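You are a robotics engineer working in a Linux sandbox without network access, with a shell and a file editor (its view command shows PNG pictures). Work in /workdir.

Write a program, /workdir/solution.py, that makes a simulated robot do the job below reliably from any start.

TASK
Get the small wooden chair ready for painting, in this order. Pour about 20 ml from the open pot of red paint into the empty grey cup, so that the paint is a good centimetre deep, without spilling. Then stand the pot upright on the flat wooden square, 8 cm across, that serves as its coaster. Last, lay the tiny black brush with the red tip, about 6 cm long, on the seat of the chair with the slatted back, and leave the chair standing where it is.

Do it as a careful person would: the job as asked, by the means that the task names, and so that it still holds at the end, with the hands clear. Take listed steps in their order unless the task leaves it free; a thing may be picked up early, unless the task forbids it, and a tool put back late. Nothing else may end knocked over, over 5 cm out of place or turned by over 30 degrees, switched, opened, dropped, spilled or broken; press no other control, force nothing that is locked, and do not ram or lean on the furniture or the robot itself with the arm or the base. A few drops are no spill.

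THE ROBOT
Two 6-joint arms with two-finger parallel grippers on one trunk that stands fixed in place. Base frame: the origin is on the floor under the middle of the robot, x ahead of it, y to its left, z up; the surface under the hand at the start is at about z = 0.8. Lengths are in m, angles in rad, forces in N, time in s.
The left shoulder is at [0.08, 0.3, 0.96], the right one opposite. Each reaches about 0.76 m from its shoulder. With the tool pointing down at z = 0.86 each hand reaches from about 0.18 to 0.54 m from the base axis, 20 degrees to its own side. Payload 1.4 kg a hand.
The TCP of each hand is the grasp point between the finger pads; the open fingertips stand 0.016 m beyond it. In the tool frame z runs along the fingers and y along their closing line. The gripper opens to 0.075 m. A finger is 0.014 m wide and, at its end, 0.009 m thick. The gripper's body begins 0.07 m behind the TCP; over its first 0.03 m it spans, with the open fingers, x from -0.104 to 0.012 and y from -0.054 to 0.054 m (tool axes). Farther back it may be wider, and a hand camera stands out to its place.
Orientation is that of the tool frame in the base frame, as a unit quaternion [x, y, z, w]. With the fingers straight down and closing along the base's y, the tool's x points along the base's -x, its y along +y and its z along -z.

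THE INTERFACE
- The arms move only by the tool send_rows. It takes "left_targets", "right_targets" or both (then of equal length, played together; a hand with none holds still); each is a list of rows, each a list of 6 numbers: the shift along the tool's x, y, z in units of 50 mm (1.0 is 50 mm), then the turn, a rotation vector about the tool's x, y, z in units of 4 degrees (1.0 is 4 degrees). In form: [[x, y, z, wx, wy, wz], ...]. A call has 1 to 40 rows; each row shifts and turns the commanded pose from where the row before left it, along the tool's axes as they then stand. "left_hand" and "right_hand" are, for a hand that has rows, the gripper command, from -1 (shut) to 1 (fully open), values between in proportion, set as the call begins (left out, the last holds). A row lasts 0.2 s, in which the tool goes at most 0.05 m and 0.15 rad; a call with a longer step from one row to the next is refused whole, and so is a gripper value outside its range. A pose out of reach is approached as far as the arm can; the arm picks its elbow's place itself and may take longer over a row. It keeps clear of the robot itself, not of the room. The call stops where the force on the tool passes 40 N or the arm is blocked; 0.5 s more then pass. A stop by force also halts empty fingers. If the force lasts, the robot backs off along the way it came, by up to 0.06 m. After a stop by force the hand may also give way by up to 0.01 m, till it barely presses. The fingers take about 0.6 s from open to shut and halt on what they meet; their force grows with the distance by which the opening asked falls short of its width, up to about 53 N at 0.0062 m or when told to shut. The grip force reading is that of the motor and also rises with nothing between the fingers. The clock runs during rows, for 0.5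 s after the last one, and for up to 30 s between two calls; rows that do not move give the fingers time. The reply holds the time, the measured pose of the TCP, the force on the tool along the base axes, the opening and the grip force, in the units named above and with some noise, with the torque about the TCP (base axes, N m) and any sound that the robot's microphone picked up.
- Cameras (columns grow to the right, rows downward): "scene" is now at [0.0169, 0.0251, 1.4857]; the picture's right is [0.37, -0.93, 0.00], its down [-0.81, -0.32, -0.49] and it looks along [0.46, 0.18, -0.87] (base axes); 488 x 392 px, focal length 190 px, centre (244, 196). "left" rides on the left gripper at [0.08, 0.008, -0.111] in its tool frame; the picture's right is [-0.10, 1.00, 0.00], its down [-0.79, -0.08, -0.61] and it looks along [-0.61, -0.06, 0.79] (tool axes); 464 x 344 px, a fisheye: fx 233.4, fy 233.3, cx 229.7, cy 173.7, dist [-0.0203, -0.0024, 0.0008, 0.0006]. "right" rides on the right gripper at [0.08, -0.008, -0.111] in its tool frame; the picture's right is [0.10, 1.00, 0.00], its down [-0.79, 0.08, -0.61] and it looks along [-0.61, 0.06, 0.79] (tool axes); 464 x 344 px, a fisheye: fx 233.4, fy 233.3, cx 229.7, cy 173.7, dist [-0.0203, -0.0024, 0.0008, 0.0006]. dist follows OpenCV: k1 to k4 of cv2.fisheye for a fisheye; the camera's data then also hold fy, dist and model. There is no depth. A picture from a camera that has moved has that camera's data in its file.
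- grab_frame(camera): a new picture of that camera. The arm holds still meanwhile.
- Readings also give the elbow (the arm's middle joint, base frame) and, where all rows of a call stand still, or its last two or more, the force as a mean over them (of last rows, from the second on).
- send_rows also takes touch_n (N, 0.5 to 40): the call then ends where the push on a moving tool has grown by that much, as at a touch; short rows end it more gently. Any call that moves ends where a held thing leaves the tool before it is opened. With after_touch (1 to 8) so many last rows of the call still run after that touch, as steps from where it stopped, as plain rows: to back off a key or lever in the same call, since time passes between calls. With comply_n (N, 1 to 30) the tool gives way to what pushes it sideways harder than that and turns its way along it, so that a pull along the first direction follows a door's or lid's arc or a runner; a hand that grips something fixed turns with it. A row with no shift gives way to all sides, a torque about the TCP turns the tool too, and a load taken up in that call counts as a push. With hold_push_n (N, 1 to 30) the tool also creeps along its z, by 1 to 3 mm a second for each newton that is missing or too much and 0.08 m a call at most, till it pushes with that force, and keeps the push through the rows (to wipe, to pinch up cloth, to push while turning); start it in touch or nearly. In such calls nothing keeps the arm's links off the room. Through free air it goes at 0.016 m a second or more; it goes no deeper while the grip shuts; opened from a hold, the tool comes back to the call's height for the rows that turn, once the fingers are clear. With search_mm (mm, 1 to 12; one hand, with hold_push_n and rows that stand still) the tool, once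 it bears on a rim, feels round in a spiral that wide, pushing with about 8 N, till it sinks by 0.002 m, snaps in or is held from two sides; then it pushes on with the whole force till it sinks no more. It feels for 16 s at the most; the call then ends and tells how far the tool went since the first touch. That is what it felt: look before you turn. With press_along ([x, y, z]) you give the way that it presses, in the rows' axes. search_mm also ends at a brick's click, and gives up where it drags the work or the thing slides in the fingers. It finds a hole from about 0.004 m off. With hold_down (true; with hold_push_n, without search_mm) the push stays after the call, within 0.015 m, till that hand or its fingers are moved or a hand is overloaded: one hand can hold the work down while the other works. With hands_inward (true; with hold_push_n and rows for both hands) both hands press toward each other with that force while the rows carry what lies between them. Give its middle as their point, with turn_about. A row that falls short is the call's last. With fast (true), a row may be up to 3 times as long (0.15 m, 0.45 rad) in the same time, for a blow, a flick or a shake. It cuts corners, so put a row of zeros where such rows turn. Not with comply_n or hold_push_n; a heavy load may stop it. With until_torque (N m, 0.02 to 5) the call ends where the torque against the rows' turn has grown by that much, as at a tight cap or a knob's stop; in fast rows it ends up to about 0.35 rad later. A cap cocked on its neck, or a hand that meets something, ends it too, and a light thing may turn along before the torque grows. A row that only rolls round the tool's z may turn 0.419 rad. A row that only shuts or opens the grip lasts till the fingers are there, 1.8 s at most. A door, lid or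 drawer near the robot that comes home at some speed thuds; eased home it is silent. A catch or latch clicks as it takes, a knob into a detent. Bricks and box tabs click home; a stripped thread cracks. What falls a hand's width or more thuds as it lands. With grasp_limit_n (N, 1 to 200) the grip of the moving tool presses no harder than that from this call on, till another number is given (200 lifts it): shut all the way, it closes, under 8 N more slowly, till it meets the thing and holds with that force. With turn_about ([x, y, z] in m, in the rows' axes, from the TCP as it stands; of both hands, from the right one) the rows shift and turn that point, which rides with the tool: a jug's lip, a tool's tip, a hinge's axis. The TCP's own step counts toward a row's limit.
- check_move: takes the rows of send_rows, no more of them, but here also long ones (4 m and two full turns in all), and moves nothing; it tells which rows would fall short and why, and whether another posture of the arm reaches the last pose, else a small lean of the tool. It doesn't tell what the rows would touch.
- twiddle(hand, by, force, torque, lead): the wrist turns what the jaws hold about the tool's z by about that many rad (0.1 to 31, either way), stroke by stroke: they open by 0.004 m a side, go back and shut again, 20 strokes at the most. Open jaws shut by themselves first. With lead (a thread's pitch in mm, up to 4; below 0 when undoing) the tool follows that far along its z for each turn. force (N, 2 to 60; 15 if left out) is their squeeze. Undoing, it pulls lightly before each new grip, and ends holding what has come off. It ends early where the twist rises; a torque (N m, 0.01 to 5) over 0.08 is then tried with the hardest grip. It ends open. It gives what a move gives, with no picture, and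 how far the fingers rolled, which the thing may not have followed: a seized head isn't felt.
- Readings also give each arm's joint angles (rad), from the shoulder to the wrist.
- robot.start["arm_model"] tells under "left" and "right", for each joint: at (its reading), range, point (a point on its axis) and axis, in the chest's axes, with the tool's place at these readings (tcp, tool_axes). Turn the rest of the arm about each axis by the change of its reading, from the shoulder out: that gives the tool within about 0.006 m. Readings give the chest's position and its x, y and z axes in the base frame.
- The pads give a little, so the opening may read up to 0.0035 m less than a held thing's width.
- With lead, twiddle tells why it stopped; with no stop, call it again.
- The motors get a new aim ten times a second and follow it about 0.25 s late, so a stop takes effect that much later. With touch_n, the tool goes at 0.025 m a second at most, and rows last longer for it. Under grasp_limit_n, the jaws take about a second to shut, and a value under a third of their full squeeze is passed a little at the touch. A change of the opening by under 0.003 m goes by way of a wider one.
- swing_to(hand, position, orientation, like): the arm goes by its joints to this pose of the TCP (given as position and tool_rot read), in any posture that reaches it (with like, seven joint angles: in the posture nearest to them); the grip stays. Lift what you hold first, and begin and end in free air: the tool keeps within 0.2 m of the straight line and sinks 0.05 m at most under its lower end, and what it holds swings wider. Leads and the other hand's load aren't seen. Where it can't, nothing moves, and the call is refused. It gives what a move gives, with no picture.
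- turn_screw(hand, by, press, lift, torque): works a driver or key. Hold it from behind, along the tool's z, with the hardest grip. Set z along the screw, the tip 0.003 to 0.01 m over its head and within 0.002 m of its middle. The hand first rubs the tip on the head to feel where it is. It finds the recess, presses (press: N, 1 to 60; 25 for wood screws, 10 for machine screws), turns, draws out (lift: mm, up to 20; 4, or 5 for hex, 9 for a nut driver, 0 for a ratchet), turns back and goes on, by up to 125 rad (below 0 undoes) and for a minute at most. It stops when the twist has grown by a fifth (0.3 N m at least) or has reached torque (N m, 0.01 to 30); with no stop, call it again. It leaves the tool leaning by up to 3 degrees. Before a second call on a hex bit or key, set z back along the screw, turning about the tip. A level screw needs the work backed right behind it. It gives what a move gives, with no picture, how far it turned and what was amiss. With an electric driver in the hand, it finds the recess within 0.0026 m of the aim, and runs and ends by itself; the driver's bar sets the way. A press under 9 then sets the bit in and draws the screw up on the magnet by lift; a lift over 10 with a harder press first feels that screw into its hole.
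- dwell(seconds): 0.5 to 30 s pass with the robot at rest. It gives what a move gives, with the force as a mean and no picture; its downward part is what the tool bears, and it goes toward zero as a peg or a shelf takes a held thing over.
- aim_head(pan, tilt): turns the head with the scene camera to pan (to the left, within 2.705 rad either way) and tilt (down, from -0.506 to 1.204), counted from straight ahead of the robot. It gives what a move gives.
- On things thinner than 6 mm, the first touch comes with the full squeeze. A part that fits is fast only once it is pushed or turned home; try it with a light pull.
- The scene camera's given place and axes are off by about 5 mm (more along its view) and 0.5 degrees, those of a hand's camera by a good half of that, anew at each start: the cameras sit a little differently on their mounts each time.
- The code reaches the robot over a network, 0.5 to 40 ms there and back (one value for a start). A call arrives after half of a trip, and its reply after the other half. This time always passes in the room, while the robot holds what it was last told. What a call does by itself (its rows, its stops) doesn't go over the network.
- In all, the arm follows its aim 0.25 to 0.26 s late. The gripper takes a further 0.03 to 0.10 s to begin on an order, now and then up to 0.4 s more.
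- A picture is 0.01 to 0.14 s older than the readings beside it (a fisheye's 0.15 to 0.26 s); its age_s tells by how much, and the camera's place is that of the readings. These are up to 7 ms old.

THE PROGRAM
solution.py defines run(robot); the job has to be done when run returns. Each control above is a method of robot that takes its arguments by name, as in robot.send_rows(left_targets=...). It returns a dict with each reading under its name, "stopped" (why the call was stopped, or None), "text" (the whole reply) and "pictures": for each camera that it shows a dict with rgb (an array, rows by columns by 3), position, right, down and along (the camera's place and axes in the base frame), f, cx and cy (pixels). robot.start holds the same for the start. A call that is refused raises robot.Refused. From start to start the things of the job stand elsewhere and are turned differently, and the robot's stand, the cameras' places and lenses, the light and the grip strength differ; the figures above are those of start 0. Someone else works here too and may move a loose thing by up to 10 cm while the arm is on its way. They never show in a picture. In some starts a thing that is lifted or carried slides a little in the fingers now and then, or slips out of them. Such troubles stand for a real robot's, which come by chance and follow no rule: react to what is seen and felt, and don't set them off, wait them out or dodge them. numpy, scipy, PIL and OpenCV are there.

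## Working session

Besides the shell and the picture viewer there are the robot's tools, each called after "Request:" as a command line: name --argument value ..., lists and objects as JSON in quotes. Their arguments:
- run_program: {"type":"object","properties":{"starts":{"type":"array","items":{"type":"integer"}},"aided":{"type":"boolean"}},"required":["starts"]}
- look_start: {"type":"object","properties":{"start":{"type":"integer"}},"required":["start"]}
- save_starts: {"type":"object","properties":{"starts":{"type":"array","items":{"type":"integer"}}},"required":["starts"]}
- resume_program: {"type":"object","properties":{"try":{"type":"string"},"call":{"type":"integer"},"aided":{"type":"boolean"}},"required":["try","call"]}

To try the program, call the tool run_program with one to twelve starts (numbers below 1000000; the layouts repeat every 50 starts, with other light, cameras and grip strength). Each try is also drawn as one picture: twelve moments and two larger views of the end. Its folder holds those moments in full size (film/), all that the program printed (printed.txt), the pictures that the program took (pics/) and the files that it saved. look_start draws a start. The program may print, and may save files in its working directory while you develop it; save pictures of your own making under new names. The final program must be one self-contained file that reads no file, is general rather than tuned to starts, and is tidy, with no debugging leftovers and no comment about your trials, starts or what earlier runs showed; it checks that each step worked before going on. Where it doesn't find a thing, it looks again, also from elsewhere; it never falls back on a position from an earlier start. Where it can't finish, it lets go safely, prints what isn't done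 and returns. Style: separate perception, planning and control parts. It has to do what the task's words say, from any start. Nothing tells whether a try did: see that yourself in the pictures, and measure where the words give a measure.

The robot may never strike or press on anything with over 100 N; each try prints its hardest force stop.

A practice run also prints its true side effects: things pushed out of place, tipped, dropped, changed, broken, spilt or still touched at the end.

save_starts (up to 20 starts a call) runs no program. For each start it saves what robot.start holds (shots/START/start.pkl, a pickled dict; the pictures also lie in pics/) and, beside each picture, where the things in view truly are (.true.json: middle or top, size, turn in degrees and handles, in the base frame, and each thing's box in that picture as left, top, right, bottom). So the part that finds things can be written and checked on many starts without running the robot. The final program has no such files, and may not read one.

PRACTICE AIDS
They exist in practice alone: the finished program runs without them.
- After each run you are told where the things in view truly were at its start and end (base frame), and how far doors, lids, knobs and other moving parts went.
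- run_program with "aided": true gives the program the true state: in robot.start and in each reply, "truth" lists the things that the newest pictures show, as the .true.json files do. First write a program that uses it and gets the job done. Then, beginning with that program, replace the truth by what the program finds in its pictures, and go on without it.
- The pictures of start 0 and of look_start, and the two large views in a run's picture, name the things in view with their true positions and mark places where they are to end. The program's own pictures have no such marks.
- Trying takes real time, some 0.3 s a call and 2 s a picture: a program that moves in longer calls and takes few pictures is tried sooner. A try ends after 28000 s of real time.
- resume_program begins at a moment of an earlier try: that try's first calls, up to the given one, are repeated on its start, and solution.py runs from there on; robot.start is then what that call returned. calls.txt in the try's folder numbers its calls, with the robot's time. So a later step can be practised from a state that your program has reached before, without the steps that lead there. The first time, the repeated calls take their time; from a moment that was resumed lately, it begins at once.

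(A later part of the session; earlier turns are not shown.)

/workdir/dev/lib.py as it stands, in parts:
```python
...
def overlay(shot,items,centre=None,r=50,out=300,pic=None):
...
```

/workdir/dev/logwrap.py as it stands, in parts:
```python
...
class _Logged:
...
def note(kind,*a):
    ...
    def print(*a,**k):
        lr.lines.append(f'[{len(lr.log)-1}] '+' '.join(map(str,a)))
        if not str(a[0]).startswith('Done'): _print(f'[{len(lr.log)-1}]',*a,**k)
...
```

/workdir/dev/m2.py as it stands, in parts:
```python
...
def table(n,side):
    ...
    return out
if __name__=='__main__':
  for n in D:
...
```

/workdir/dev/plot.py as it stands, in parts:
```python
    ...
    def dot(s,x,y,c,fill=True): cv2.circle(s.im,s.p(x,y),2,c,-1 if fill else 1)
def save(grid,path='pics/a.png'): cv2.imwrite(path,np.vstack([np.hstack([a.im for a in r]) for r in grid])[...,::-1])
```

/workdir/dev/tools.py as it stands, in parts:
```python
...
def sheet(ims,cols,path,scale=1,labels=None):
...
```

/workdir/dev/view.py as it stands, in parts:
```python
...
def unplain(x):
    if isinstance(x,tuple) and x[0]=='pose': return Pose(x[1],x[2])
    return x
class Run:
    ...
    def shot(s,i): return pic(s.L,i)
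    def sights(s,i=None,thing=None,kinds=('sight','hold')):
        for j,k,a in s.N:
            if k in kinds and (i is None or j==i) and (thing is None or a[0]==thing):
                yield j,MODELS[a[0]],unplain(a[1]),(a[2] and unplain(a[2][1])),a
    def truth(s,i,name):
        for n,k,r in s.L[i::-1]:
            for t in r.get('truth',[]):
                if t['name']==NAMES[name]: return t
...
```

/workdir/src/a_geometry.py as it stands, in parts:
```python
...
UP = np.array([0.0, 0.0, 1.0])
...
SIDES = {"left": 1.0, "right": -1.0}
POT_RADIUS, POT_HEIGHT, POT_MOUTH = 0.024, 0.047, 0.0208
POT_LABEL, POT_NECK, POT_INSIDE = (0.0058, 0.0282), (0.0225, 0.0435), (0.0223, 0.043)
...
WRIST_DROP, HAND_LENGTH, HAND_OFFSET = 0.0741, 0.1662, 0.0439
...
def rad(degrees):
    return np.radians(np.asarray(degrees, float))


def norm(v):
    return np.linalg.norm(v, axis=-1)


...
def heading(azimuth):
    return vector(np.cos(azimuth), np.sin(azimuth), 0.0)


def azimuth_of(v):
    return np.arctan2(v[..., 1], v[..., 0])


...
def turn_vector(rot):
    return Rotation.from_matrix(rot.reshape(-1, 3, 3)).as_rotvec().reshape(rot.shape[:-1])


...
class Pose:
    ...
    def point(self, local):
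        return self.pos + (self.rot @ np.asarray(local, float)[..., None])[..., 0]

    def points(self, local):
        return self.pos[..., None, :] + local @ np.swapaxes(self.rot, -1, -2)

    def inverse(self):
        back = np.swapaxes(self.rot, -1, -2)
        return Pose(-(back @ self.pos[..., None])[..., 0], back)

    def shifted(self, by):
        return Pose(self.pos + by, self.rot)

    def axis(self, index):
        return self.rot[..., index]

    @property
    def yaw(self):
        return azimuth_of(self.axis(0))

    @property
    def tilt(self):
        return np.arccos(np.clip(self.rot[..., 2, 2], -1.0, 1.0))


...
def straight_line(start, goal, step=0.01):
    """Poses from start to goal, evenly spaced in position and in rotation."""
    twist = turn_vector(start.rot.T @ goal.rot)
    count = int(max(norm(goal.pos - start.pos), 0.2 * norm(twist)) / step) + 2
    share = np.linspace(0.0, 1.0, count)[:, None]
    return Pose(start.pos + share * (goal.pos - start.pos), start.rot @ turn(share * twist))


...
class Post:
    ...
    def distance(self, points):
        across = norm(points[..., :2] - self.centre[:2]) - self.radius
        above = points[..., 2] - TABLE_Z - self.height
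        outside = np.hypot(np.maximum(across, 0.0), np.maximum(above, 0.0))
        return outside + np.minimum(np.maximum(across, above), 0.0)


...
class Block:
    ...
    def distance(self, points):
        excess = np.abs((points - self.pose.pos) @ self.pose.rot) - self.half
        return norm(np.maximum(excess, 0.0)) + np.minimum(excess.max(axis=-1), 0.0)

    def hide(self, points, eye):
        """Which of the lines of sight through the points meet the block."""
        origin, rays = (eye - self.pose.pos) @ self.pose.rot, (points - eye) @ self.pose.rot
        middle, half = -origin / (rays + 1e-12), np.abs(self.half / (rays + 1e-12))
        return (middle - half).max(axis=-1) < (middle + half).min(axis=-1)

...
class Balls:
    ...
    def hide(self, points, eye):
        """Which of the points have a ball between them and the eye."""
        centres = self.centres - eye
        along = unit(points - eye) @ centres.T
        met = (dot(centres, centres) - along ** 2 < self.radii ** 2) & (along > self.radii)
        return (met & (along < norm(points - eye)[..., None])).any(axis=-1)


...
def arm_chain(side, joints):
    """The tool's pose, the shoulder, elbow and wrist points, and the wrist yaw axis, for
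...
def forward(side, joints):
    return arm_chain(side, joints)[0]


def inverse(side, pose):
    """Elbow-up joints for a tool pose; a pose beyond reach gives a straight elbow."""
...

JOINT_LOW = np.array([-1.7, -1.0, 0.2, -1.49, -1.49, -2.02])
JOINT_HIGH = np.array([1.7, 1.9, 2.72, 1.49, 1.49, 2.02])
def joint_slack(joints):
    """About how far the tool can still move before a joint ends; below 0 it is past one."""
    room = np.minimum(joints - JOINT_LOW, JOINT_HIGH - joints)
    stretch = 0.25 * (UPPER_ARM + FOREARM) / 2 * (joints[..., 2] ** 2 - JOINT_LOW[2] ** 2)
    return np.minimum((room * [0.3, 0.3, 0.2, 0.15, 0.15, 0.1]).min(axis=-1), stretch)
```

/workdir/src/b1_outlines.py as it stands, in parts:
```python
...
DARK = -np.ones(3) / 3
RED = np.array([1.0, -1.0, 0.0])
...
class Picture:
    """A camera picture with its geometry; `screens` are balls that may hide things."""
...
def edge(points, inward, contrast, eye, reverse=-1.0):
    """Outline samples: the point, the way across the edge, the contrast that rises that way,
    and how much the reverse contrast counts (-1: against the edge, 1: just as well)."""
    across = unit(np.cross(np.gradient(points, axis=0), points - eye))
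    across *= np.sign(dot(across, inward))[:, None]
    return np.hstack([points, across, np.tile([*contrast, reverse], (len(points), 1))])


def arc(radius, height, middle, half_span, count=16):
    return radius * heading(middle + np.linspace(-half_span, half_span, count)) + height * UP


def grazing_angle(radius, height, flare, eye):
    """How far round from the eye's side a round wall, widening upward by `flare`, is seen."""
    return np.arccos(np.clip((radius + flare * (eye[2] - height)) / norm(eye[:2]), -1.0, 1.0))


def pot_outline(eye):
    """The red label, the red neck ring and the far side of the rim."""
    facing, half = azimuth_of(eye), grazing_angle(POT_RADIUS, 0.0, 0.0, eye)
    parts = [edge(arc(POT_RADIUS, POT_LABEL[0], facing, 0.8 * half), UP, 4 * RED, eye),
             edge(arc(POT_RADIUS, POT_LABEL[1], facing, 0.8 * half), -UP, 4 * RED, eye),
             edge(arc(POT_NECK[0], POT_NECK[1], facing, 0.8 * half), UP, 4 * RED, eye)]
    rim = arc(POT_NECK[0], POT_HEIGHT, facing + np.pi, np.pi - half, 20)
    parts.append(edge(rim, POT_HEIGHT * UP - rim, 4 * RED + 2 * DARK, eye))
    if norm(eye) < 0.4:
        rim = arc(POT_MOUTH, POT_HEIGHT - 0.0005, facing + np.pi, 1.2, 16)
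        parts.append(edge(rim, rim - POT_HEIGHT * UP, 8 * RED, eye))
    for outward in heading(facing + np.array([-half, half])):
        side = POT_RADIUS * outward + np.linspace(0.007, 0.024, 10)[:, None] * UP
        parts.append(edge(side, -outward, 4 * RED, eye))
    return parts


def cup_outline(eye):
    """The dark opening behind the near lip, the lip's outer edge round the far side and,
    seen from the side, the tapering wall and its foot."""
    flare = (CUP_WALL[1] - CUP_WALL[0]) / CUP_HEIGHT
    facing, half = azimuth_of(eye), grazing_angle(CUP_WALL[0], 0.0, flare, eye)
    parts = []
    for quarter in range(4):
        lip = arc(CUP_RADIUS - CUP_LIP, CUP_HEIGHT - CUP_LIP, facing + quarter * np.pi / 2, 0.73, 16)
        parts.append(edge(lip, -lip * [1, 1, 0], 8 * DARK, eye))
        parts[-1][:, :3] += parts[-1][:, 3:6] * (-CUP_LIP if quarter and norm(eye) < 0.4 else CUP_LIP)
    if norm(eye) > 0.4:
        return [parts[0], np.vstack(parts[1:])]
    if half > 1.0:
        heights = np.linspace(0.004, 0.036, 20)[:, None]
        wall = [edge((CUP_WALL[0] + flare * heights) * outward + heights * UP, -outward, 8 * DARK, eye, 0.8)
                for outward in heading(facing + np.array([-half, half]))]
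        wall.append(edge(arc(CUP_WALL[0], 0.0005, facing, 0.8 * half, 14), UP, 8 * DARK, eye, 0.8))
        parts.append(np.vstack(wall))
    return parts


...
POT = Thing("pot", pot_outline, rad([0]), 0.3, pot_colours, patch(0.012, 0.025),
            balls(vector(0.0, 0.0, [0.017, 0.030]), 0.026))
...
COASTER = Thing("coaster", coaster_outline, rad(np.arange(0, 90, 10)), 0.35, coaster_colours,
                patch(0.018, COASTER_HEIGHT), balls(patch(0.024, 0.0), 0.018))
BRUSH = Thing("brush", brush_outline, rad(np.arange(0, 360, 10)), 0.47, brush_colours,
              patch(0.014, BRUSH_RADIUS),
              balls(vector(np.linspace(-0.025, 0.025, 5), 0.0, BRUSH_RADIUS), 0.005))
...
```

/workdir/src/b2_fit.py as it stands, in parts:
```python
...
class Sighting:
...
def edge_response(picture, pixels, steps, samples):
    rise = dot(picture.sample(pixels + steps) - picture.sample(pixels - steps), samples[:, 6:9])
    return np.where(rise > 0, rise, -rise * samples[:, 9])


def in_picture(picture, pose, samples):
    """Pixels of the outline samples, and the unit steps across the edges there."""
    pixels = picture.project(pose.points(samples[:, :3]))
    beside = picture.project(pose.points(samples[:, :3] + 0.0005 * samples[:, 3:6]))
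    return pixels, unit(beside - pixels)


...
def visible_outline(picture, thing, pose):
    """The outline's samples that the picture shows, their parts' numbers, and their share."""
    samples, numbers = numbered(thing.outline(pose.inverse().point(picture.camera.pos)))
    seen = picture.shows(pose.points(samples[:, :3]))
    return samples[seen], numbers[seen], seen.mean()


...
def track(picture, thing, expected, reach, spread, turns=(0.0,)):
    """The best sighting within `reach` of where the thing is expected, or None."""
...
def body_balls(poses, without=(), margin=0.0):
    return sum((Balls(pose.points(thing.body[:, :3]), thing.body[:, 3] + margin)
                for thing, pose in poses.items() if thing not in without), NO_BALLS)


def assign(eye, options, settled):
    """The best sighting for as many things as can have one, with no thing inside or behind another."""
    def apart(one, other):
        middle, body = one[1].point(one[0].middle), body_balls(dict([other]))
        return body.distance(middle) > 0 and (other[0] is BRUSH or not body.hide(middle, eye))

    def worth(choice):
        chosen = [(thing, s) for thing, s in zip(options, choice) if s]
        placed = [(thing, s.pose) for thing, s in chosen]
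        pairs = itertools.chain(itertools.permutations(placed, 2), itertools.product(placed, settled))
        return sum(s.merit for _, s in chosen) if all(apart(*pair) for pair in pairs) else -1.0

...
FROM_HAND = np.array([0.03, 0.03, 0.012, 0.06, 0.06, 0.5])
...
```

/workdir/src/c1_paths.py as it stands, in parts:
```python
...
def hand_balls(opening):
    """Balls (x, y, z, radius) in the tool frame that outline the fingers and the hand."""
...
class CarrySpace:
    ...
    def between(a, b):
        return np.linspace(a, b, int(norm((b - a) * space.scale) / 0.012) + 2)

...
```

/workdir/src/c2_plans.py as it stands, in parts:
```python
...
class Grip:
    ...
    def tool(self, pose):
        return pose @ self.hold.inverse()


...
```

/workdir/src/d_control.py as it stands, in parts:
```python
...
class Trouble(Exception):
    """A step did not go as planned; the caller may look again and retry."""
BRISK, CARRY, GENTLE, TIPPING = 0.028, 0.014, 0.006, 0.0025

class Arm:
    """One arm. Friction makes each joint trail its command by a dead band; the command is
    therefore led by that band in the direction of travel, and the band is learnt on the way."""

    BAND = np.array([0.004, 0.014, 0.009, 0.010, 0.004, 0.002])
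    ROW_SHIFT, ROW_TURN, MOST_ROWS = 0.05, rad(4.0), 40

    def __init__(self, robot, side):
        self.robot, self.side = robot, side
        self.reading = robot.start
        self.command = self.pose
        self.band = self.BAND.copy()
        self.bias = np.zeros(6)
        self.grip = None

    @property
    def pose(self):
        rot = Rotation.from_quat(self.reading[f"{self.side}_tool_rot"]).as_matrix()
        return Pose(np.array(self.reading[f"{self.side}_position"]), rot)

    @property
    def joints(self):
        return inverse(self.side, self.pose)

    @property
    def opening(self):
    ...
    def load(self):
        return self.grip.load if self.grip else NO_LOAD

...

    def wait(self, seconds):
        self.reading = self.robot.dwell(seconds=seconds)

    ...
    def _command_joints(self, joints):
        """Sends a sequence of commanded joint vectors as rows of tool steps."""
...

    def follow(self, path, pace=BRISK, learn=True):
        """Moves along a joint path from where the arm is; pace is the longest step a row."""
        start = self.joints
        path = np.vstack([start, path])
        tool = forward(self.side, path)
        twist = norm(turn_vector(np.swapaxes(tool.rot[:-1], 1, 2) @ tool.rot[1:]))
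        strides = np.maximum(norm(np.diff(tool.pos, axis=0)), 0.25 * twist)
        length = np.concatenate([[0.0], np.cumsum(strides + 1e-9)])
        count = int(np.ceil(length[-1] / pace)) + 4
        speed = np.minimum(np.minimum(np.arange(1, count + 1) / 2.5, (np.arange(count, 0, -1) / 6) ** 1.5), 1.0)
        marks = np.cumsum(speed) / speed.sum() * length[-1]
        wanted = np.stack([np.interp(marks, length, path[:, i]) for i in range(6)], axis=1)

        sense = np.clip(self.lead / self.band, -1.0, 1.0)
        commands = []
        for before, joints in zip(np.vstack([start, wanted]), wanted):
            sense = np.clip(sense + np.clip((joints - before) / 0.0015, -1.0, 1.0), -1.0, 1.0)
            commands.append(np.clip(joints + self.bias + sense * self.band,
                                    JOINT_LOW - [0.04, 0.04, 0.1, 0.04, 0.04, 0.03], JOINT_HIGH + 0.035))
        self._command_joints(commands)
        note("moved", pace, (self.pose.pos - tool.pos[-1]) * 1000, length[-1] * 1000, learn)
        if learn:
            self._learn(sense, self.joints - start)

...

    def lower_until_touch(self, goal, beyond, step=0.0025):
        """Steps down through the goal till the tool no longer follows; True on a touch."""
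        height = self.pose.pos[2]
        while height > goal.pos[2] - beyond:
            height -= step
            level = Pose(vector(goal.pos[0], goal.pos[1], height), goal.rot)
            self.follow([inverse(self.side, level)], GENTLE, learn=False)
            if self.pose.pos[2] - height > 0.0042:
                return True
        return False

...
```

```bash
cd /workdir && cat > dev/m4.py <<'E'
from dev.m2 import *
from scipy.optimize import least_squares
S=[]
for n in D:
    if n[:3] not in('008','009','010','011','012'): continue
    for side in SIDES:
        T=table(n,side)
        if len(T)>=15: S.append({k:np.array([t[k] for t in T]) for k in T[0]})
def kalman(s,P,keep=False):
    m=np.array([P['m'][0],P['m'][1],1.,0]); tau=s['L']@m+s['L'][...,3]*s['pot'][:,None]*P['pot']
    sag=P['sag']*tau; band=P['b']+P['c']*np.abs(tau)
    x=np.zeros((6,2)); x[:,1]=1; C=np.zeros((6,2,2)); C[:,0,0]=P['p0']**2; C[:,1,1]=P['g0']**2
    E=[];last=s['q'][0]
    for k in range(len(tau)):
        C[:,0,0]+=P['walk']**2*np.minimum(norm(s['q'][k]-last),1.); last=s['q'][k]
        sg=s['s'][k]; H=np.stack([np.ones(6),sg*band[k]],1); e=s['lead'][k]-sag[k]-(H*x).sum(1); use=sg!=0
        CH=np.einsum('jab,jb->ja',C,H); V=(CH*H).sum(1)+P['r']**2; K=CH/V[:,None]*use[:,None]
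        x=x+K*np.clip(e,-2*np.sqrt(V),2*np.sqrt(V))[:,None]; C=C-K[:,:,None]*CH[:,None,:]; E.append(e*use)
    return np.array(E)
def old(s):
    B=Arm.BAND; band=B.copy(); bias=np.zeros(6); E=[]
    for k in range(len(s['s'])):
        sg=s['s'][k]; e=(s['lead'][k]-bias-sg*band)*(sg!=0); E.append(e)
        bias=bias+.55*.7*e; band=np.clip(band+.2*.7*sg*e,.5*B,1.7*B)
    return np.array(E)
def report(name,f):
    E=[f(s) for s in S]; t=np.vstack([np.einsum('kij,kj->ki',s['J'],e)[s['s'][:,1]!=0] for s,e in zip(S,E)]); E=np.vstack(E)
    print(name,'joint rms',1000*np.sqrt((E**2).sum(0)/(E!=0).sum(0)),'tool',1000*np.sqrt((t**2).mean(0)),'z',np.percentile(1000*t[:,2],[.5,2,98,99.5]))
P0=dict(m=np.array([.6,.9]),pot=np.array([.08]),sag=np.array([0,.005,.003,.09,.03,0.]),b=np.array([.003,.002,.002,.003,.004,.0035]),c=np.array([0,.014,.012,.07,.03,0]),p0=np.full(6,.003),g0=np.array([.2]),walk=np.full(6,.002),r=np.array([.002,.004,.007,.006,.003,.003]))
if __name__=='__main__':
    report('old',old); report('kal',lambda s:kalman(s,P0))
    report('none',lambda s:kalman(s,{**P0,'r':np.ones(6)}))
    keys=['m','pot','sag','b','c']; x0=np.concatenate([P0[k] for k in keys])
    def un(x):
        P=dict(P0);i=0
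        for k in keys: P[k]=x[i:i+len(P0[k])]; i+=len(P0[k])
        return P
    r=least_squares(lambda x:np.r_[np.vstack([kalman(s,un(x))/P0['r'] for s in S]).ravel(),(x-x0)/(np.abs(x0)+.003)],x0,loss='soft_l1',x_scale=np.abs(x0)+.003,max_nfev=10)
    P=un(r.x); np.set_printoptions(precision=4); print({k:P[k] for k in keys}); np.set_printoptions(precision=2)
    report('fit',lambda s:kalman(s,P)); report('fit none',lambda s:kalman(s,{**P,'r':np.ones(6)}))
    for w in(0,.001,.004,.008): report(f'walk {w}',lambda s:kalman(s,{**P,'walk':np.full(6,w)}))
    pickle.dump(P,open('dev/P.pkl','wb'))
E
python -m dev.m4
```

```text
old joint rms [2.63  6.606 8.548 9.616 3.496 4.214] tool [ 1.716  1.076  3.706  5.239 10.369  2.922] z [-7.842 -4.653  6.322  8.894]
kal joint rms [2.608 5.494 8.28  8.51  3.564 3.862] tool [1.426 0.986 3.145 4.136 8.263 2.786] z [-5.803 -3.908  4.43   5.548]
none joint rms [ 2.963  6.096 10.496  9.761  3.97   3.876] tool [1.618 1.11  3.298 4.509 8.855 2.779] z [-6.635 -3.828  4.308  7.205]
{'m': array([1.3531, 0.811 ]), 'pot': array([0.3134]), 'sag': array([-0.    ,  0.0049,  0.0016,  0.0719,  0.0692, -0.    ]), 'b': array([0.0032, 0.0056, 0.0029, 0.0029, 0.0038, 0.0042]), 'c': array([0.    , 0.0081, 0.0076, 0.0731, 0.1048, 0.    ])}
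fit joint rms [2.6  5.48 8.23 8.19 3.4  3.81] tool [1.36 0.95 3.05 3.89 7.79 2.79] z [-5.67 -3.63  4.26  5.75]
fit none joint rms [ 2.95  5.99 10.31  9.14  3.58  3.78] tool [1.5  1.06 3.17 4.1  8.13 2.67] z [-6.75 -4.02  3.81  6.37]
walk 0 joint rms [2.76 5.7  8.73 8.26 3.46 3.73] tool [1.4  1.02 3.13 3.95 7.81 2.73] z [-7.02 -3.78  4.43  6.5 ]
walk 0.001 joint rms [2.52 5.54 8.38 8.19 3.37 3.69] tool [1.38 0.93 3.12 3.9  7.85 2.68] z [-6.22 -3.59  4.27  6.06]
walk 0.004 joint rms [2.8  5.5  8.3  8.3  3.54 4.03] tool [1.36 1.01 2.99 3.93 7.74 3.  ] z [-5.26 -3.91  3.85  5.29]
walk 0.008 joint rms [2.98 5.67 8.64 8.56 3.76 4.31] tool [1.39 1.07 2.94 3.98 7.75 3.22] z [-6.01 -4.25  3.85  4.71]
```

```bash
cd /workdir && cat > dev/m5.py <<'E'
from dev.m4 import *
def simple(s,g,pot=.25):
    tau=s['L']@[1.,.9,1.,0]+s['L'][...,3]*s['pot'][:,None]*pot
    sag=np.array([0,.005,.002,.075,.06,0])*tau; band=np.array([.003,.004,.003,.003,.004,.004])+np.array([0,.0105,.009,.072,.08,0])*np.abs(tau)
    bias=np.zeros(6); E=[]
    for k in range(len(tau)):
        sg=s['s'][k]; e=(s['lead'][k]-bias-sag[k]-sg*band[k])*(sg!=0); E.append(e); bias=bias+g*np.clip(e,-.012,.012)
    return np.array(E)
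for g in (0,.15,.3,.45,.6): report(g,lambda s:simple(s,g))
E
python -m dev.m5
```

```text
0 joint rms [ 2.963  6.034 10.372  9.282  3.665  3.794] tool [1.552 1.076 3.248 4.191 8.406 2.697] z [-6.98  -4.312  4.191  6.533]
0.15 joint rms [2.554 5.498 8.426 8.437 3.475 3.633] tool [1.404 0.944 3.157 4.01  8.232 2.592] z [-5.724 -3.904  3.83   5.453]
0.3 joint rms [2.561 5.474 8.416 8.515 3.499 3.746] tool [1.389 0.952 3.102 4.046 8.18  2.669] z [-5.927 -3.806  4.003  5.176]
0.45 joint rms [2.642 5.524 8.594 8.669 3.595 3.907] tool [1.4   0.989 3.07  4.111 8.168 2.798] z [-6.899 -3.971  3.9    4.899]
0.6 joint rms [2.751 5.637 8.849 8.857 3.739 4.102] tool [1.433 1.036 3.059 4.201 8.223 2.96 ] z [-7.85  -4.322  4.066  4.788]
```

```bash
cd /workdir && cat > dev/s1.py <<'E'
from dev.view import *
def picture_at(R,j,a):
    arm=a[3]; tool=unplain(arm[2]); h=hand_balls(arm[3]); return Picture(R.shot(j),Balls(tool.points(h[:,:3]),h[:,3]+.002))
def parts(P,m,pose):
    s,n,sh=visible_outline(P,m,pose); px,no=in_picture(P,pose,s); r=np.tanh(edge_response(P,px,1.2*no,s)); return np.array([r[n==k].mean() if (n==k).any() else np.nan for k in range(7)])
if __name__=='__main__':
  tiles=[];lab=[]
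  POT.least_score=0
  for name,idx in [('010_start19',[9,106,125,144,167,169,171,190]),('010_start18',[107,114,118,139]),('010_start12',[110]),('010_start16',[71]),('010_start13',[73,13])]:
    R=Run(name)
    for i in idx:
        for j,m,e,p,a in R.sights(i,'pot'):
            P=picture_at(R,j,a); s=track(P,POT,e,.036,FROM_HAND); print(name,j,round(s.score,2),parts(P,POT,s.pose))
            tiles.append(overlay(R.shot(j),[(m,s.pose)],None,50,320)[::-1,::-1].copy()); lab.append(f'{name[-2:]} {j}')
  sheet(tiles,4,'pics/a.png',labels=lab)
E
python -m dev.s1
```

```text
010_start19 9 0.4 [ 0.477  0.505  0.648  0.816 -0.09   0.54   0.435]
010_start19 106 0.3 [ 0.783  0.688  0.869  0.351  0.398 -0.064 -0.173]
010_start19 125 0.09 [ 0.291  0.098 -0.017  0.057 -0.013 -0.024  0.639]
010_start19 144 0.09 [ 0.294  0.084 -0.014  0.066 -0.013 -0.036  0.641]
010_start19 167 0.45 [0.622 0.665 0.741 0.42  0.358 0.296 0.258]
010_start19 169 0.59 [0.676 0.683 0.772 0.355 0.592 0.739 0.441]
010_start19 171 0.6 [0.692 0.668 0.715 0.605 0.441 0.731 0.415]
010_start19 190 0.49 [0.539 0.61  0.732 0.583 0.249 0.542 0.321]
010_start18 107 0.46 [0.756 0.6   0.859 0.658 0.366 0.278 0.134]
010_start18 114 0.44 [0.538 0.508 0.6   0.271 0.264 0.655 0.408]
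010_start18 118 0.45 [0.495 0.466 0.454 0.535 0.24  0.691 0.402]
010_start18 139 0.6 [0.671 0.687 0.792 0.424 0.537 0.723 0.433]
010_start12 110 0.36 [ 0.801  0.769  0.901  0.291  0.555 -0.004  0.119]
010_start16 71 0.52 [0.871 0.836 0.944 0.376 0.514 0.558 0.087]
010_start13 73 0.54 [0.577 0.545 0.743 0.793 0.428 0.594 0.269]
010_start13 13 0.58 [0.773 0.631 0.908 0.463 0.498 0.664 0.297]
```

View /workdir/pics/a.png

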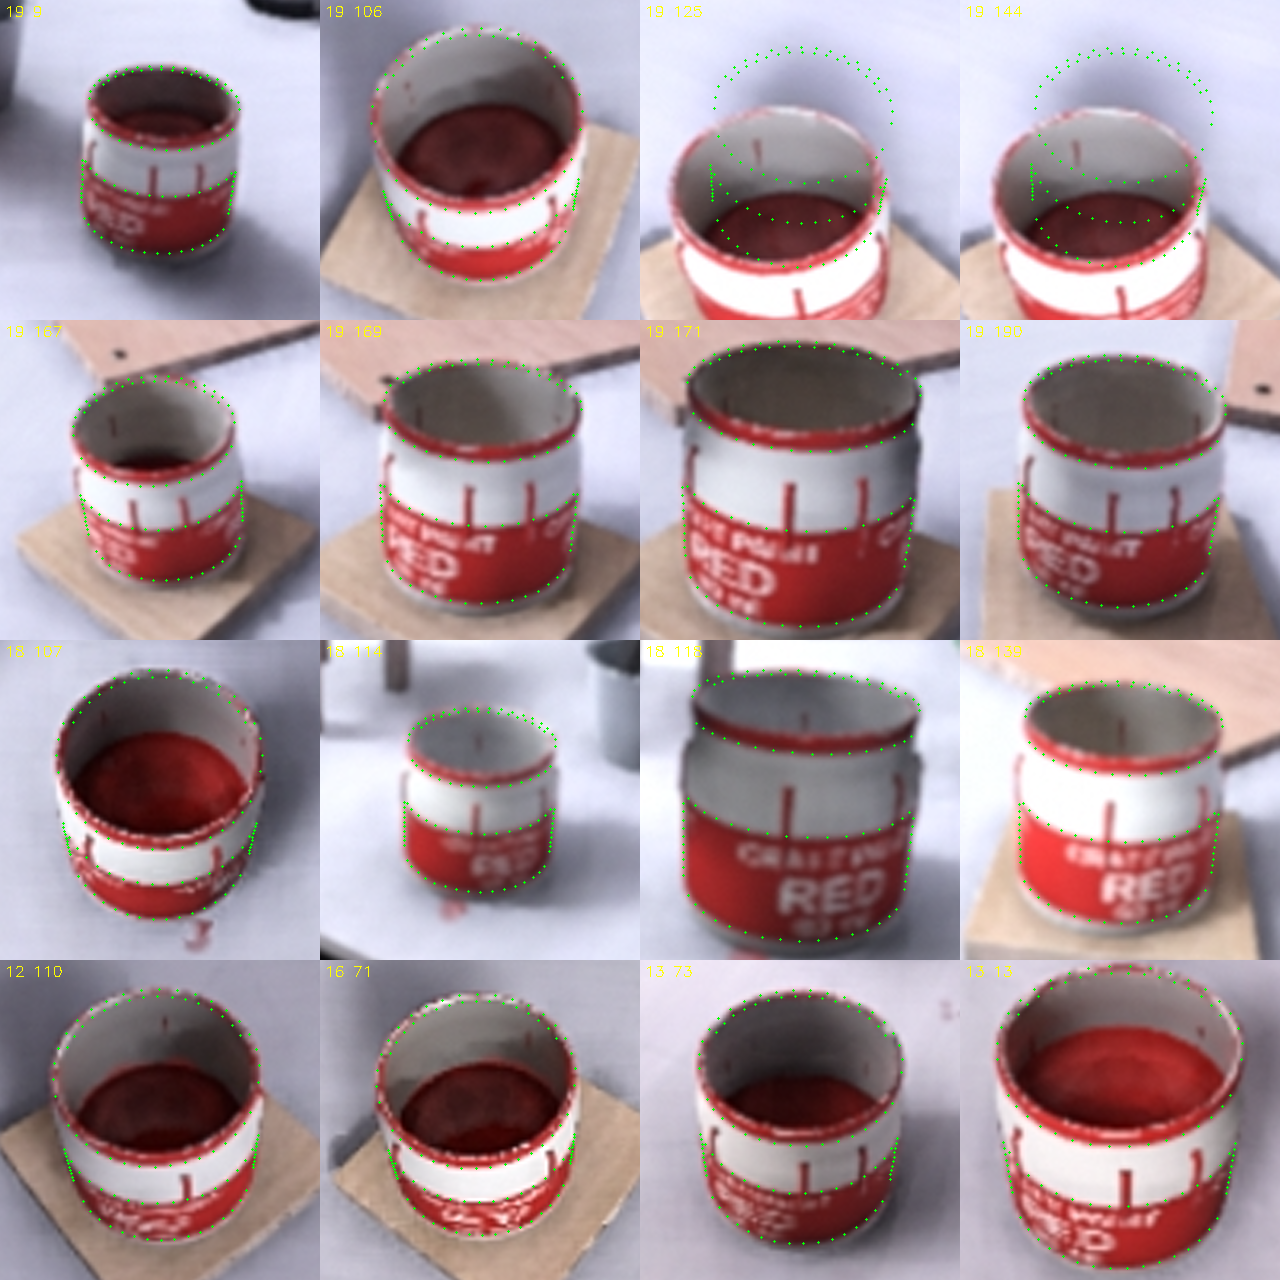

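```bash
cd /workdir && grep -E "scene|sight pot|Trying" runs/010_start19/notes.txt | sed -n 1,40p | cut -c1-170; cat dev/heads.py dev/p1.py; cat > dev/x.py <<'E'
from dev.view import *
R=Run('010_start19'); tiles=[]
for j,k,a in R.N:
    if k=='scene' and j>110 and 'pot' in a[0]:
        p=unplain(a[0]['pot']); print(j,p.pos,R.truth(j,'pot')['centre']); tiles+= [overlay(R.shot(j),[(POT,p)],None,18,320),overlay(R.shot(j),[],p.pos,18,320)]
sheet(tiles[:8],4,'pics/a.png')
E
python -m dev.x
```

```text
[6] scene pot[542.,-79.,6.] cup[472.,6.,-27.] coaster[528.,-292.,-23.] brush[295.,181.,80.] chair[398.,214.,-35.]
[9] sight pot 0.40 vis 1.00 d[7.8,-1.5,-9.5] r[-2.1,0.7,0.] w75.0
[11] sight pot 0.40 vis 1.00 d[2.1,-1.6,4.1] r[-0.8,-0.3,0.] w75.0
[13] sight pot 0.37 vis 1.00 d[1.4,-0.2,0.7] r[-0.2,-0.1,0.] w75.0
[37] sight pot 0.58 vis 1.00 d[-2.6,-3.6,-6.4] r[-4.6,1.4,-0.] w74.8
[41] scene cup[472.,6.,-27.] coaster[528.,-292.,-23.] brush[295.,180.,80.] chair[399.,214.,-35.] pot[462.,-113.,36.]
[44] sight pot 0.36 vis 1.00 d[-1.,-7.2,-4.3] r[-2.4,1.9,0.] w74.8
[46] sight pot 0.46 vis 1.00 d[2.6,1.,3.4] r[-0.,1.1,-0.] w74.8
[48] sight pot 0.55 vis 1.00 d[1.1,1.2,0.6] r[0.,0.6,-0.] w74.8
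[92] scene cup[472.,6.,-27.] coaster[528.,-292.,-23.] brush[295.,180.,80.] chair[398.,214.,-36.]
[106] sight pot NONE w74.3
[107] Trying again: the pot is not where it was put down.
[111] scene cup[472.,6.,-27.] coaster[527.,-292.,-24.] brush[295.,180.,80.] chair[398.,214.,-35.]
[112] scene cup[472.,6.,-27.] coaster[527.,-292.,-24.] brush[295.,180.,80.] chair[399.,214.,-35.]
[114] scene cup[472.,6.,-27.] coaster[527.,-292.,-24.] brush[295.,180.,80.] chair[399.,214.,-35.]
[116] scene cup[472.,6.,-27.] coaster[527.,-292.,-24.] brush[295.,180.,80.] chair[399.,214.,-35.]
[118] scene cup[472.,6.,-27.] coaster[527.,-292.,-24.] brush[295.,180.,80.] chair[399.,214.,-35.]
[122] scene cup[472.,6.,-27.] coaster[527.,-292.,-24.] brush[295.,180.,80.] chair[399.,214.,-35.] pot[559.,-358.,-35.]
[125] sight pot NONE w74.3
[125] Trying again: the pot is not where it was expected.
[130] scene cup[472.,6.,-27.] coaster[527.,-292.,-24.] brush[295.,181.,81.] chair[399.,214.,-36.]
[131] scene cup[472.,6.,-27.] coaster[526.,-291.,-25.] brush[295.,181.,81.] chair[399.,214.,-35.]
[133] scene cup[472.,6.,-27.] coaster[526.,-291.,-25.] brush[295.,181.,81.] chair[399.,214.,-35.]
[135] scene cup[472.,6.,-27.] coaster[526.,-291.,-25.] brush[295.,181.,81.] chair[399.,214.,-35.]
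[137] scene cup[472.,6.,-27.] coaster[526.,-291.,-25.] brush[295.,181.,81.] chair[399.,214.,-35.]
[141] scene cup[472.,6.,-27.] coaster[526.,-291.,-25.] brush[295.,181.,81.] chair[399.,214.,-35.] pot[559.,-356.,-36.]
[144] sight pot NONE w74.3
[144] Trying again: the pot is not where it was expected.
[149] scene cup[472.,6.,-27.] coaster[527.,-291.,-24.] brush[295.,180.,80.] chair[399.,214.,-36.]
[150] scene cup[472.,6.,-27.] coaster[526.,-291.,-25.] brush[295.,181.,80.] chair[399.,214.,-36.]
[152] scene cup[472.,6.,-27.] coaster[526.,-291.,-25.] brush[295.,181.,80.] chair[399.,214.,-36.]
[154] scene cup[472.,6.,-27.] coaster[526.,-291.,-25.] brush[295.,181.,80.] chair[399.,214.,-36.]
[156] scene cup[472.,6.,-27.] coaster[526.,-291.,-25.] brush[295.,181.,80.] chair[399.,214.,-36.]
[160] scene cup[472.,6.,-27.] coaster[526.,-291.,-25.] brush[295.,181.,80.] chair[399.,214.,-36.]
[164] scene cup[472.,6.,-27.] coaster[526.,-291.,-25.] brush[295.,181.,80.] chair[399.,214.,-36.] pot[554.,-326.,-17.]
[167] sight pot 0.42 vis 0.88 d[-27.5,30.5,-3.9] r[-2.4,1.9,0.] w74.3
[169] sight pot 0.59 vis 1.00 d[3.8,1.8,5.1] r[-0.9,1.9,-0.1] w74.3
[171] sight pot 0.60 vis 1.00 d[1.2,0.1,2.2] r[-0.2,0.1,0.] w74.3
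[190] sight pot 0.49 vis 1.00 d[-3.9,-1.7,-0.6] r[-1.4,1.3,-0.] w74.9
[195] scene cup[472.,6.,-27.] coaster[527.,-292.,-24.] brush[295.,180.,80.] chair[399.,214.,-35.] pot[526.,-291.,54.]
from dev.view import *
import os
def screens_of(rd):
    b=NO_BALLS
    for s in SIDES:
        p=Pose(np.array(rd[f'{s}_position']),Rotation.from_quat(rd[f'{s}_tool_rot']).as_matrix()); b=b+arm_obstacle(s,inverse(s,p),.075)
    return b
def alltruth(L,upto):
    T={}
    for n,k,r in L[:upto+1]:
        for t in r.get('truth',[]): T[t['name']]=t
    for n,k,r in L[upto+1:]:
        for t in r.get('truth',[]): T.setdefault(t['name'],t)
    return T
def slim(rd): return {k:v for k,v in rd.items() if k.endswith(('position','tool_rot'))}
def build():
    H=pickle.load(open('dev/heads.pkl','rb')) if os.path.exists('dev/heads.pkl') else {}
    if not H:
        from dev.data import D
        for s in D: H[f'D{s}']=(D[s]['scene'],None,D[s]['truth'])
        for s in range(20): st=load(s); H[f'S{s}']=(st['pictures']['scene'],slim(st),truth(s))
    for d in sorted(glob.glob('runs/*/notes.txt')):
        name=d.split('/')[1]
        if name in H: continue
        L=logpics(name)
        if 'truth' not in L[0][2]: continue
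        i,sh=frames(L,'scene',1)[0]; H[name]=(sh,None,alltruth(L,i))
    pickle.dump(H,open('dev/heads.pkl','wb')); return H
def picture(h): return Picture(h[0],screens_of(h[1]) if h[1] else NO_BALLS)
if __name__=='__main__': print(len(build()))
from dev.heads import *
import dev.lib as lib
from multiprocessing import Pool
H=build(); WHICH=[MODELS[n] for n in sys.argv[1].split(',')] if len(sys.argv)>1 and sys.argv[1]!='all' else THINGS
def test(k):
    h=H[k]; P=picture(h); T=h[2]; out={}; sc=Scene()
    TP={t:tpose(T,t.name) for t in THINGS if tpose(T,t.name) is not None}
    for t in WHICH:
        tp=TP.get(t)
        if tp is None or visible_outline(P,t,tp)[2]<.9: continue
        C=candidates(P,t,ON_TABLE,t.colours); C=[replace(s,score=s.score*sc.credit(t,s.pose)) for s in C]
        ok=lambda x:norm(x.pose.pos-tp.pos)<.028 and (t is not CHAIR or abs(wrap(x.pose.yaw-tp.yaw))<.4)
        good=[x for x in C if ok(x)]; bad=[x for x in C if not ok(x) and assign(P.camera.pos,{t:[x]},[(a,b) for a,b in TP.items() if a is not t])]
        bad.sort(key=lambda x:-x.merit)
        out[t.name]=(max([x.merit for x in good]+[0]),max([x.merit for x in bad]+[0]),bad and np.round([*bad[0].pose.pos[:2],np.degrees(wrap(bad[0].pose.yaw-tp.yaw))],2))
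    return k,out
if __name__=='__main__':
    keys=[k for k in H if len(sys.argv)<3 or k[0] in sys.argv[2]]
    with Pool(2) as p: res=p.map(test,keys,1)
    for t in WHICH:
        v=[(k,)+o[t.name] for k,o in res if t.name in o]; g=np.array([x[1] for x in v]); b=np.array([x[2] for x in v])
        print(t.name,len(v),'true pct',np.percentile(g,[0,10,50]),'rival pct',np.percentile(b,[50,90,100]),'least',t.least_score)
        for x in v:
            if x[1]<max(x[2]+.1,t.least_score+.03): print('   ',x[0],'%.2f %.2f'%x[1:3],x[3])
122 [ 0.559 -0.358  0.8  ] [0.532, -0.294, 0.832]Traceback (most recent call last):
  File "<frozen runpy>", line 203, in _run_module_as_main
  File "<frozen runpy>", line 88, in _run_code
  File "/workdir/dev/x.py", line 5, in <module>
    p=unplain(a[0]['pot']); print(j,p.pos,R.truth(j,'pot')['centre']); tiles+= [overlay(R.shot(j),[(POT,p)],None,18,320),overlay(R.shot(j),[],p.pos,18,320)]
                                                                                        ~~~~~~^^^
  File "/workdir/dev/view.py", line 8, in shot
    def shot(s,i): return pic(s.L,i)
                          ~~~^^^^^^^
  File "/workdir/tools.py", line 37, in pic
    def pic(L,i): return list(L[i][2]['pictures'].values())[0]
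                         ~~~~~~~~~~~~~~~~~~~~~~~~~~~~~~~~~~^^^
IndexError: list index out of range
```

View /workdir/pics/a.png

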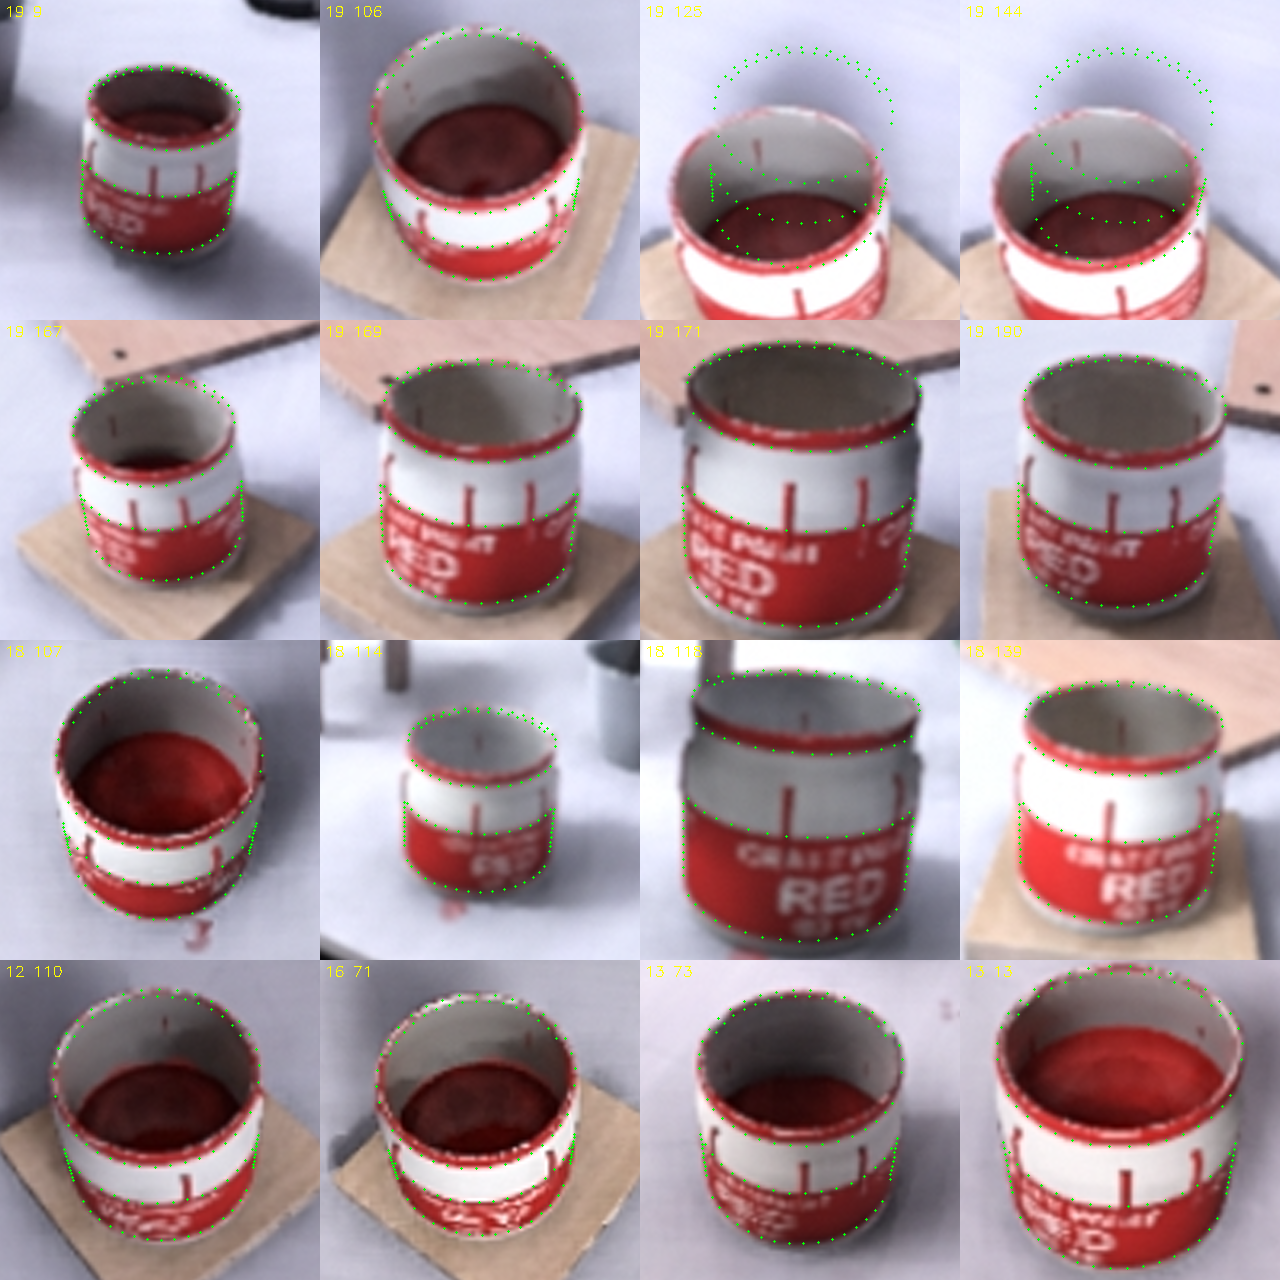

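```bash
cd /workdir && cat > /tmp/e1.py <<'E'
import sys; sys.path.insert(0,'/workdir')
from dev.ed import *
# ---- geometry
sub('a_geometry.py','''JOINT_LOW = np.array(''','''def gravity_load(side, joints, payload):
    """The moment on each joint, in kg m, of rough masses at elbow, wrist, hand and TCP."""
    def raised_mass(q):
        tool, _, elbow, wrist, _ = arm_chain(side, q)
        hand = tool.point([-HAND_OFFSET, 0.0, -0.14])
        return (elbow + 0.9 * wrist + hand + payload * tool.pos)[..., 2]

    joints = joints[..., None, :]
    return (raised_mass(joints + 1e-4 * np.eye(6)) - raised_mass(joints)) / 1e-4


JOINT_LOW = np.array(''')
# ---- control
between('d_control.py','class Arm:','    @property\n    def pose','''class Arm:
    """One arm. Each joint sags under its load and, through friction, trails its command by a
    dead band that grows with that load. The command is therefore led by the sag and by the
    band in the direction of travel; what is left over is learnt on the way as a bias."""

    SAG = np.array([0.0, 0.005, 0.002, 0.075, 0.06, 0.0])
    BAND = np.array([0.003, 0.004, 0.003, 0.003, 0.004, 0.004])
    BAND_GROWTH = np.array([0.0, 0.0105, 0.009, 0.072, 0.08, 0.0])
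    ROW_SHIFT, ROW_TURN, MOST_ROWS = 0.05, rad(4.0), 40

    def __init__(self, robot, side):
        self.robot, self.side = robot, side
        self.reading = robot.start
        self.command = self.pose
        self.bias, self.excess = np.zeros(6), np.zeros(6)
        self.grip = None

''')
between('d_control.py','    @property\n    def lead','    def wait','''    def _sag_and_band(self, joints):
        moment = gravity_load(self.side, joints, 0.25 if self.grip and self.grip.thing is POT else 0.0)
        return self.bias + self.SAG * moment, self.BAND + self.BAND_GROWTH * np.abs(moment)

    def _lead(self):
        """How far each joint's command is ahead of the joint beyond the sag, and its band."""
        sag, band = self._sag_and_band(self.joints)
        return inverse(self.side, self.command) - self.joints - sag, band

''')
between('d_control.py','    def follow(','    def lower_until_touch','''    def follow(self, path, pace=BRISK, learning=0.3):
        """Moves along a joint path from where the arm is; pace is the longest step a row."""
        start = self.joints
        path = np.vstack([start, path])
        if joint_slack(path).min() < min(joint_slack(start), 0.0) - 0.002:
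            raise Trouble(f"the way leads out of the {self.side} arm's reach")
        tool = forward(self.side, path)
        twist = norm(turn_vector(np.swapaxes(tool.rot[:-1], 1, 2) @ tool.rot[1:]))
        strides = np.maximum(norm(np.diff(tool.pos, axis=0)), 0.25 * twist)
        length = np.concatenate([[0.0], np.cumsum(strides + 1e-9)])
        count = int(np.ceil(length[-1] / pace)) + 4
        speed = np.minimum(np.minimum(np.arange(1, count + 1) / 2.5, (np.arange(count, 0, -1) / 6) ** 1.5), 1.0)
        marks = np.cumsum(speed) / speed.sum() * length[-1]
        wanted = np.stack([np.interp(marks, length, path[:, i]) for i in range(6)], axis=1)

        senses = [np.clip(np.divide(*self._lead()), -1.0, 1.0)]
        for stride in np.diff(np.vstack([start, wanted]), axis=0):
            senses.append(np.clip(senses[-1] + np.clip(stride / 0.0015, -1.0, 1.0), -1.0, 1.0))
        sag, band = self._sag_and_band(wanted)
        self._command_joints(np.clip(wanted + sag + senses[1:] * band,
                                     JOINT_LOW - [0.04, 0.04, 0.1, 0.04, 0.04, 0.03], JOINT_HIGH + 0.035))
        note("moved", pace, (self.pose.pos - tool.pos[-1]) * 1000, length[-1] * 1000, learning)

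        lead, band = self._lead()
        beyond = np.abs(lead) > band
        slid = (np.abs(senses[-1]) > 0.99) & (np.abs(self.joints - start) > 0.003)
        excess = lead - band * np.sign(np.where(beyond, lead, senses[-1]))
        self.excess = np.clip(excess, -0.012, 0.012) * (beyond | slid)
        self.bias += learning * self.excess

    def settle(self, goal, tolerance):
        for _ in range(2):
            twist = norm(turn_vector(self.pose.rot.T @ goal.rot))
            if norm(self.pose.pos - goal.pos) < tolerance and twist < 8 * tolerance:
                break
            self.bias += 0.4 * self.excess
            self.follow([inverse(self.side, goal)], GENTLE)

    def line(self, goal, pace=CARRY, tolerance=None):
        """Moves the tool straight to the goal, and settles there if a tolerance is given."""
        self.follow(inverse(self.side, straight_line(self.pose, goal))[1:], pace)
        if tolerance:
            self.settle(goal, tolerance)

''')
sub('d_control.py','GENTLE, learn=False)','GENTLE, learning=0.0)',2)
# ---- perception
between('b1_outlines.py','def pot_outline','def cup_outline','''def pot_outline(eye):
    """The red label, the red neck ring and the far side of the rim."""
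    facing, half = azimuth_of(eye), grazing_angle(POT_RADIUS, 0.0, 0.0, eye)
    parts = [edge(arc(POT_RADIUS, POT_LABEL[0], facing, 0.8 * half), UP, 4 * RED, eye),
             edge(arc(POT_RADIUS, POT_LABEL[1], facing, 0.8 * half), -UP, 4 * RED, eye),
             edge(arc(POT_NECK[0], POT_NECK[1], facing, 0.8 * half), UP, 4 * RED, eye)]
    rim = arc(POT_NECK[0], POT_HEIGHT, facing + np.pi, np.pi - half, 20)
    parts.append(edge(rim, POT_HEIGHT * UP - rim, 4 * RED + 2 * DARK, eye))
    for outward in heading(facing + np.array([-half, half])):
        side = POT_RADIUS * outward + np.linspace(0.007, 0.024, 10)[:, None] * UP
        parts.append(edge(side, -outward, 4 * RED, eye))
    if norm(eye) > 0.4:
        return parts
    mouth = arc(POT_MOUTH, POT_HEIGHT - 0.0005, facing + np.pi, 1.2, 16)
    mouth = edge(mouth, mouth - POT_HEIGHT * UP, 8 * RED, eye)
    return [np.vstack([parts[0], parts[4]]), np.vstack([parts[1], parts[5]]), parts[2], np.vstack([parts[3], mouth])]


''')
between('b2_fit.py','    def apart(one','    def worth','''    def apart(one, other):
        if {one[0], other[0]} == {POT, COASTER}:
            return True
        middle, body = one[1].point(one[0].middle), body_balls(dict([other]))
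        return body.distance(middle) > 0 and (other[0] is BRUSH or not body.hide(middle, eye))

''')
E
python /tmp/e1.py && python -m dev.s1 | cut -c1-70
```

```text
010_start19 9 0.5 [0.501 0.478 0.648 0.416   nan   nan   nan]
010_start19 106 0.48 [0.457 0.359 0.869 0.371   nan   nan   nan]
010_start19 125 0.09 [ 0.169  0.307 -0.016  0.026    nan    nan    nan
010_start19 144 0.09 [ 0.167  0.298 -0.013  0.03     nan    nan    nan
010_start19 167 0.52 [0.496 0.508 0.741 0.393   nan   nan   nan]
010_start19 169 0.62 [0.7   0.59  0.773 0.46    nan   nan   nan]
010_start19 171 0.63 [0.708 0.571 0.716 0.531   nan   nan   nan]
010_start19 190 0.54 [0.542 0.499 0.732 0.434   nan   nan   nan]
010_start18 107 0.58 [0.572 0.42  0.86  0.529   nan   nan   nan]
010_start18 114 0.46 [0.583 0.47  0.6   0.268   nan   nan   nan]
010_start18 118 0.46 [0.571 0.441 0.454 0.404   nan   nan   nan]
010_start18 139 0.63 [0.691 0.589 0.792 0.475   nan   nan   nan]
010_start12 110 0.56 [0.492 0.518 0.902 0.408   nan   nan   nan]
010_start16 71 0.65 [0.751 0.546 0.944 0.438   nan   nan   nan]
010_start13 73 0.59 [0.582 0.439 0.742 0.631   nan   nan   nan]
010_start13 13 0.64 [0.732 0.502 0.909 0.478   nan   nan   nan]
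```

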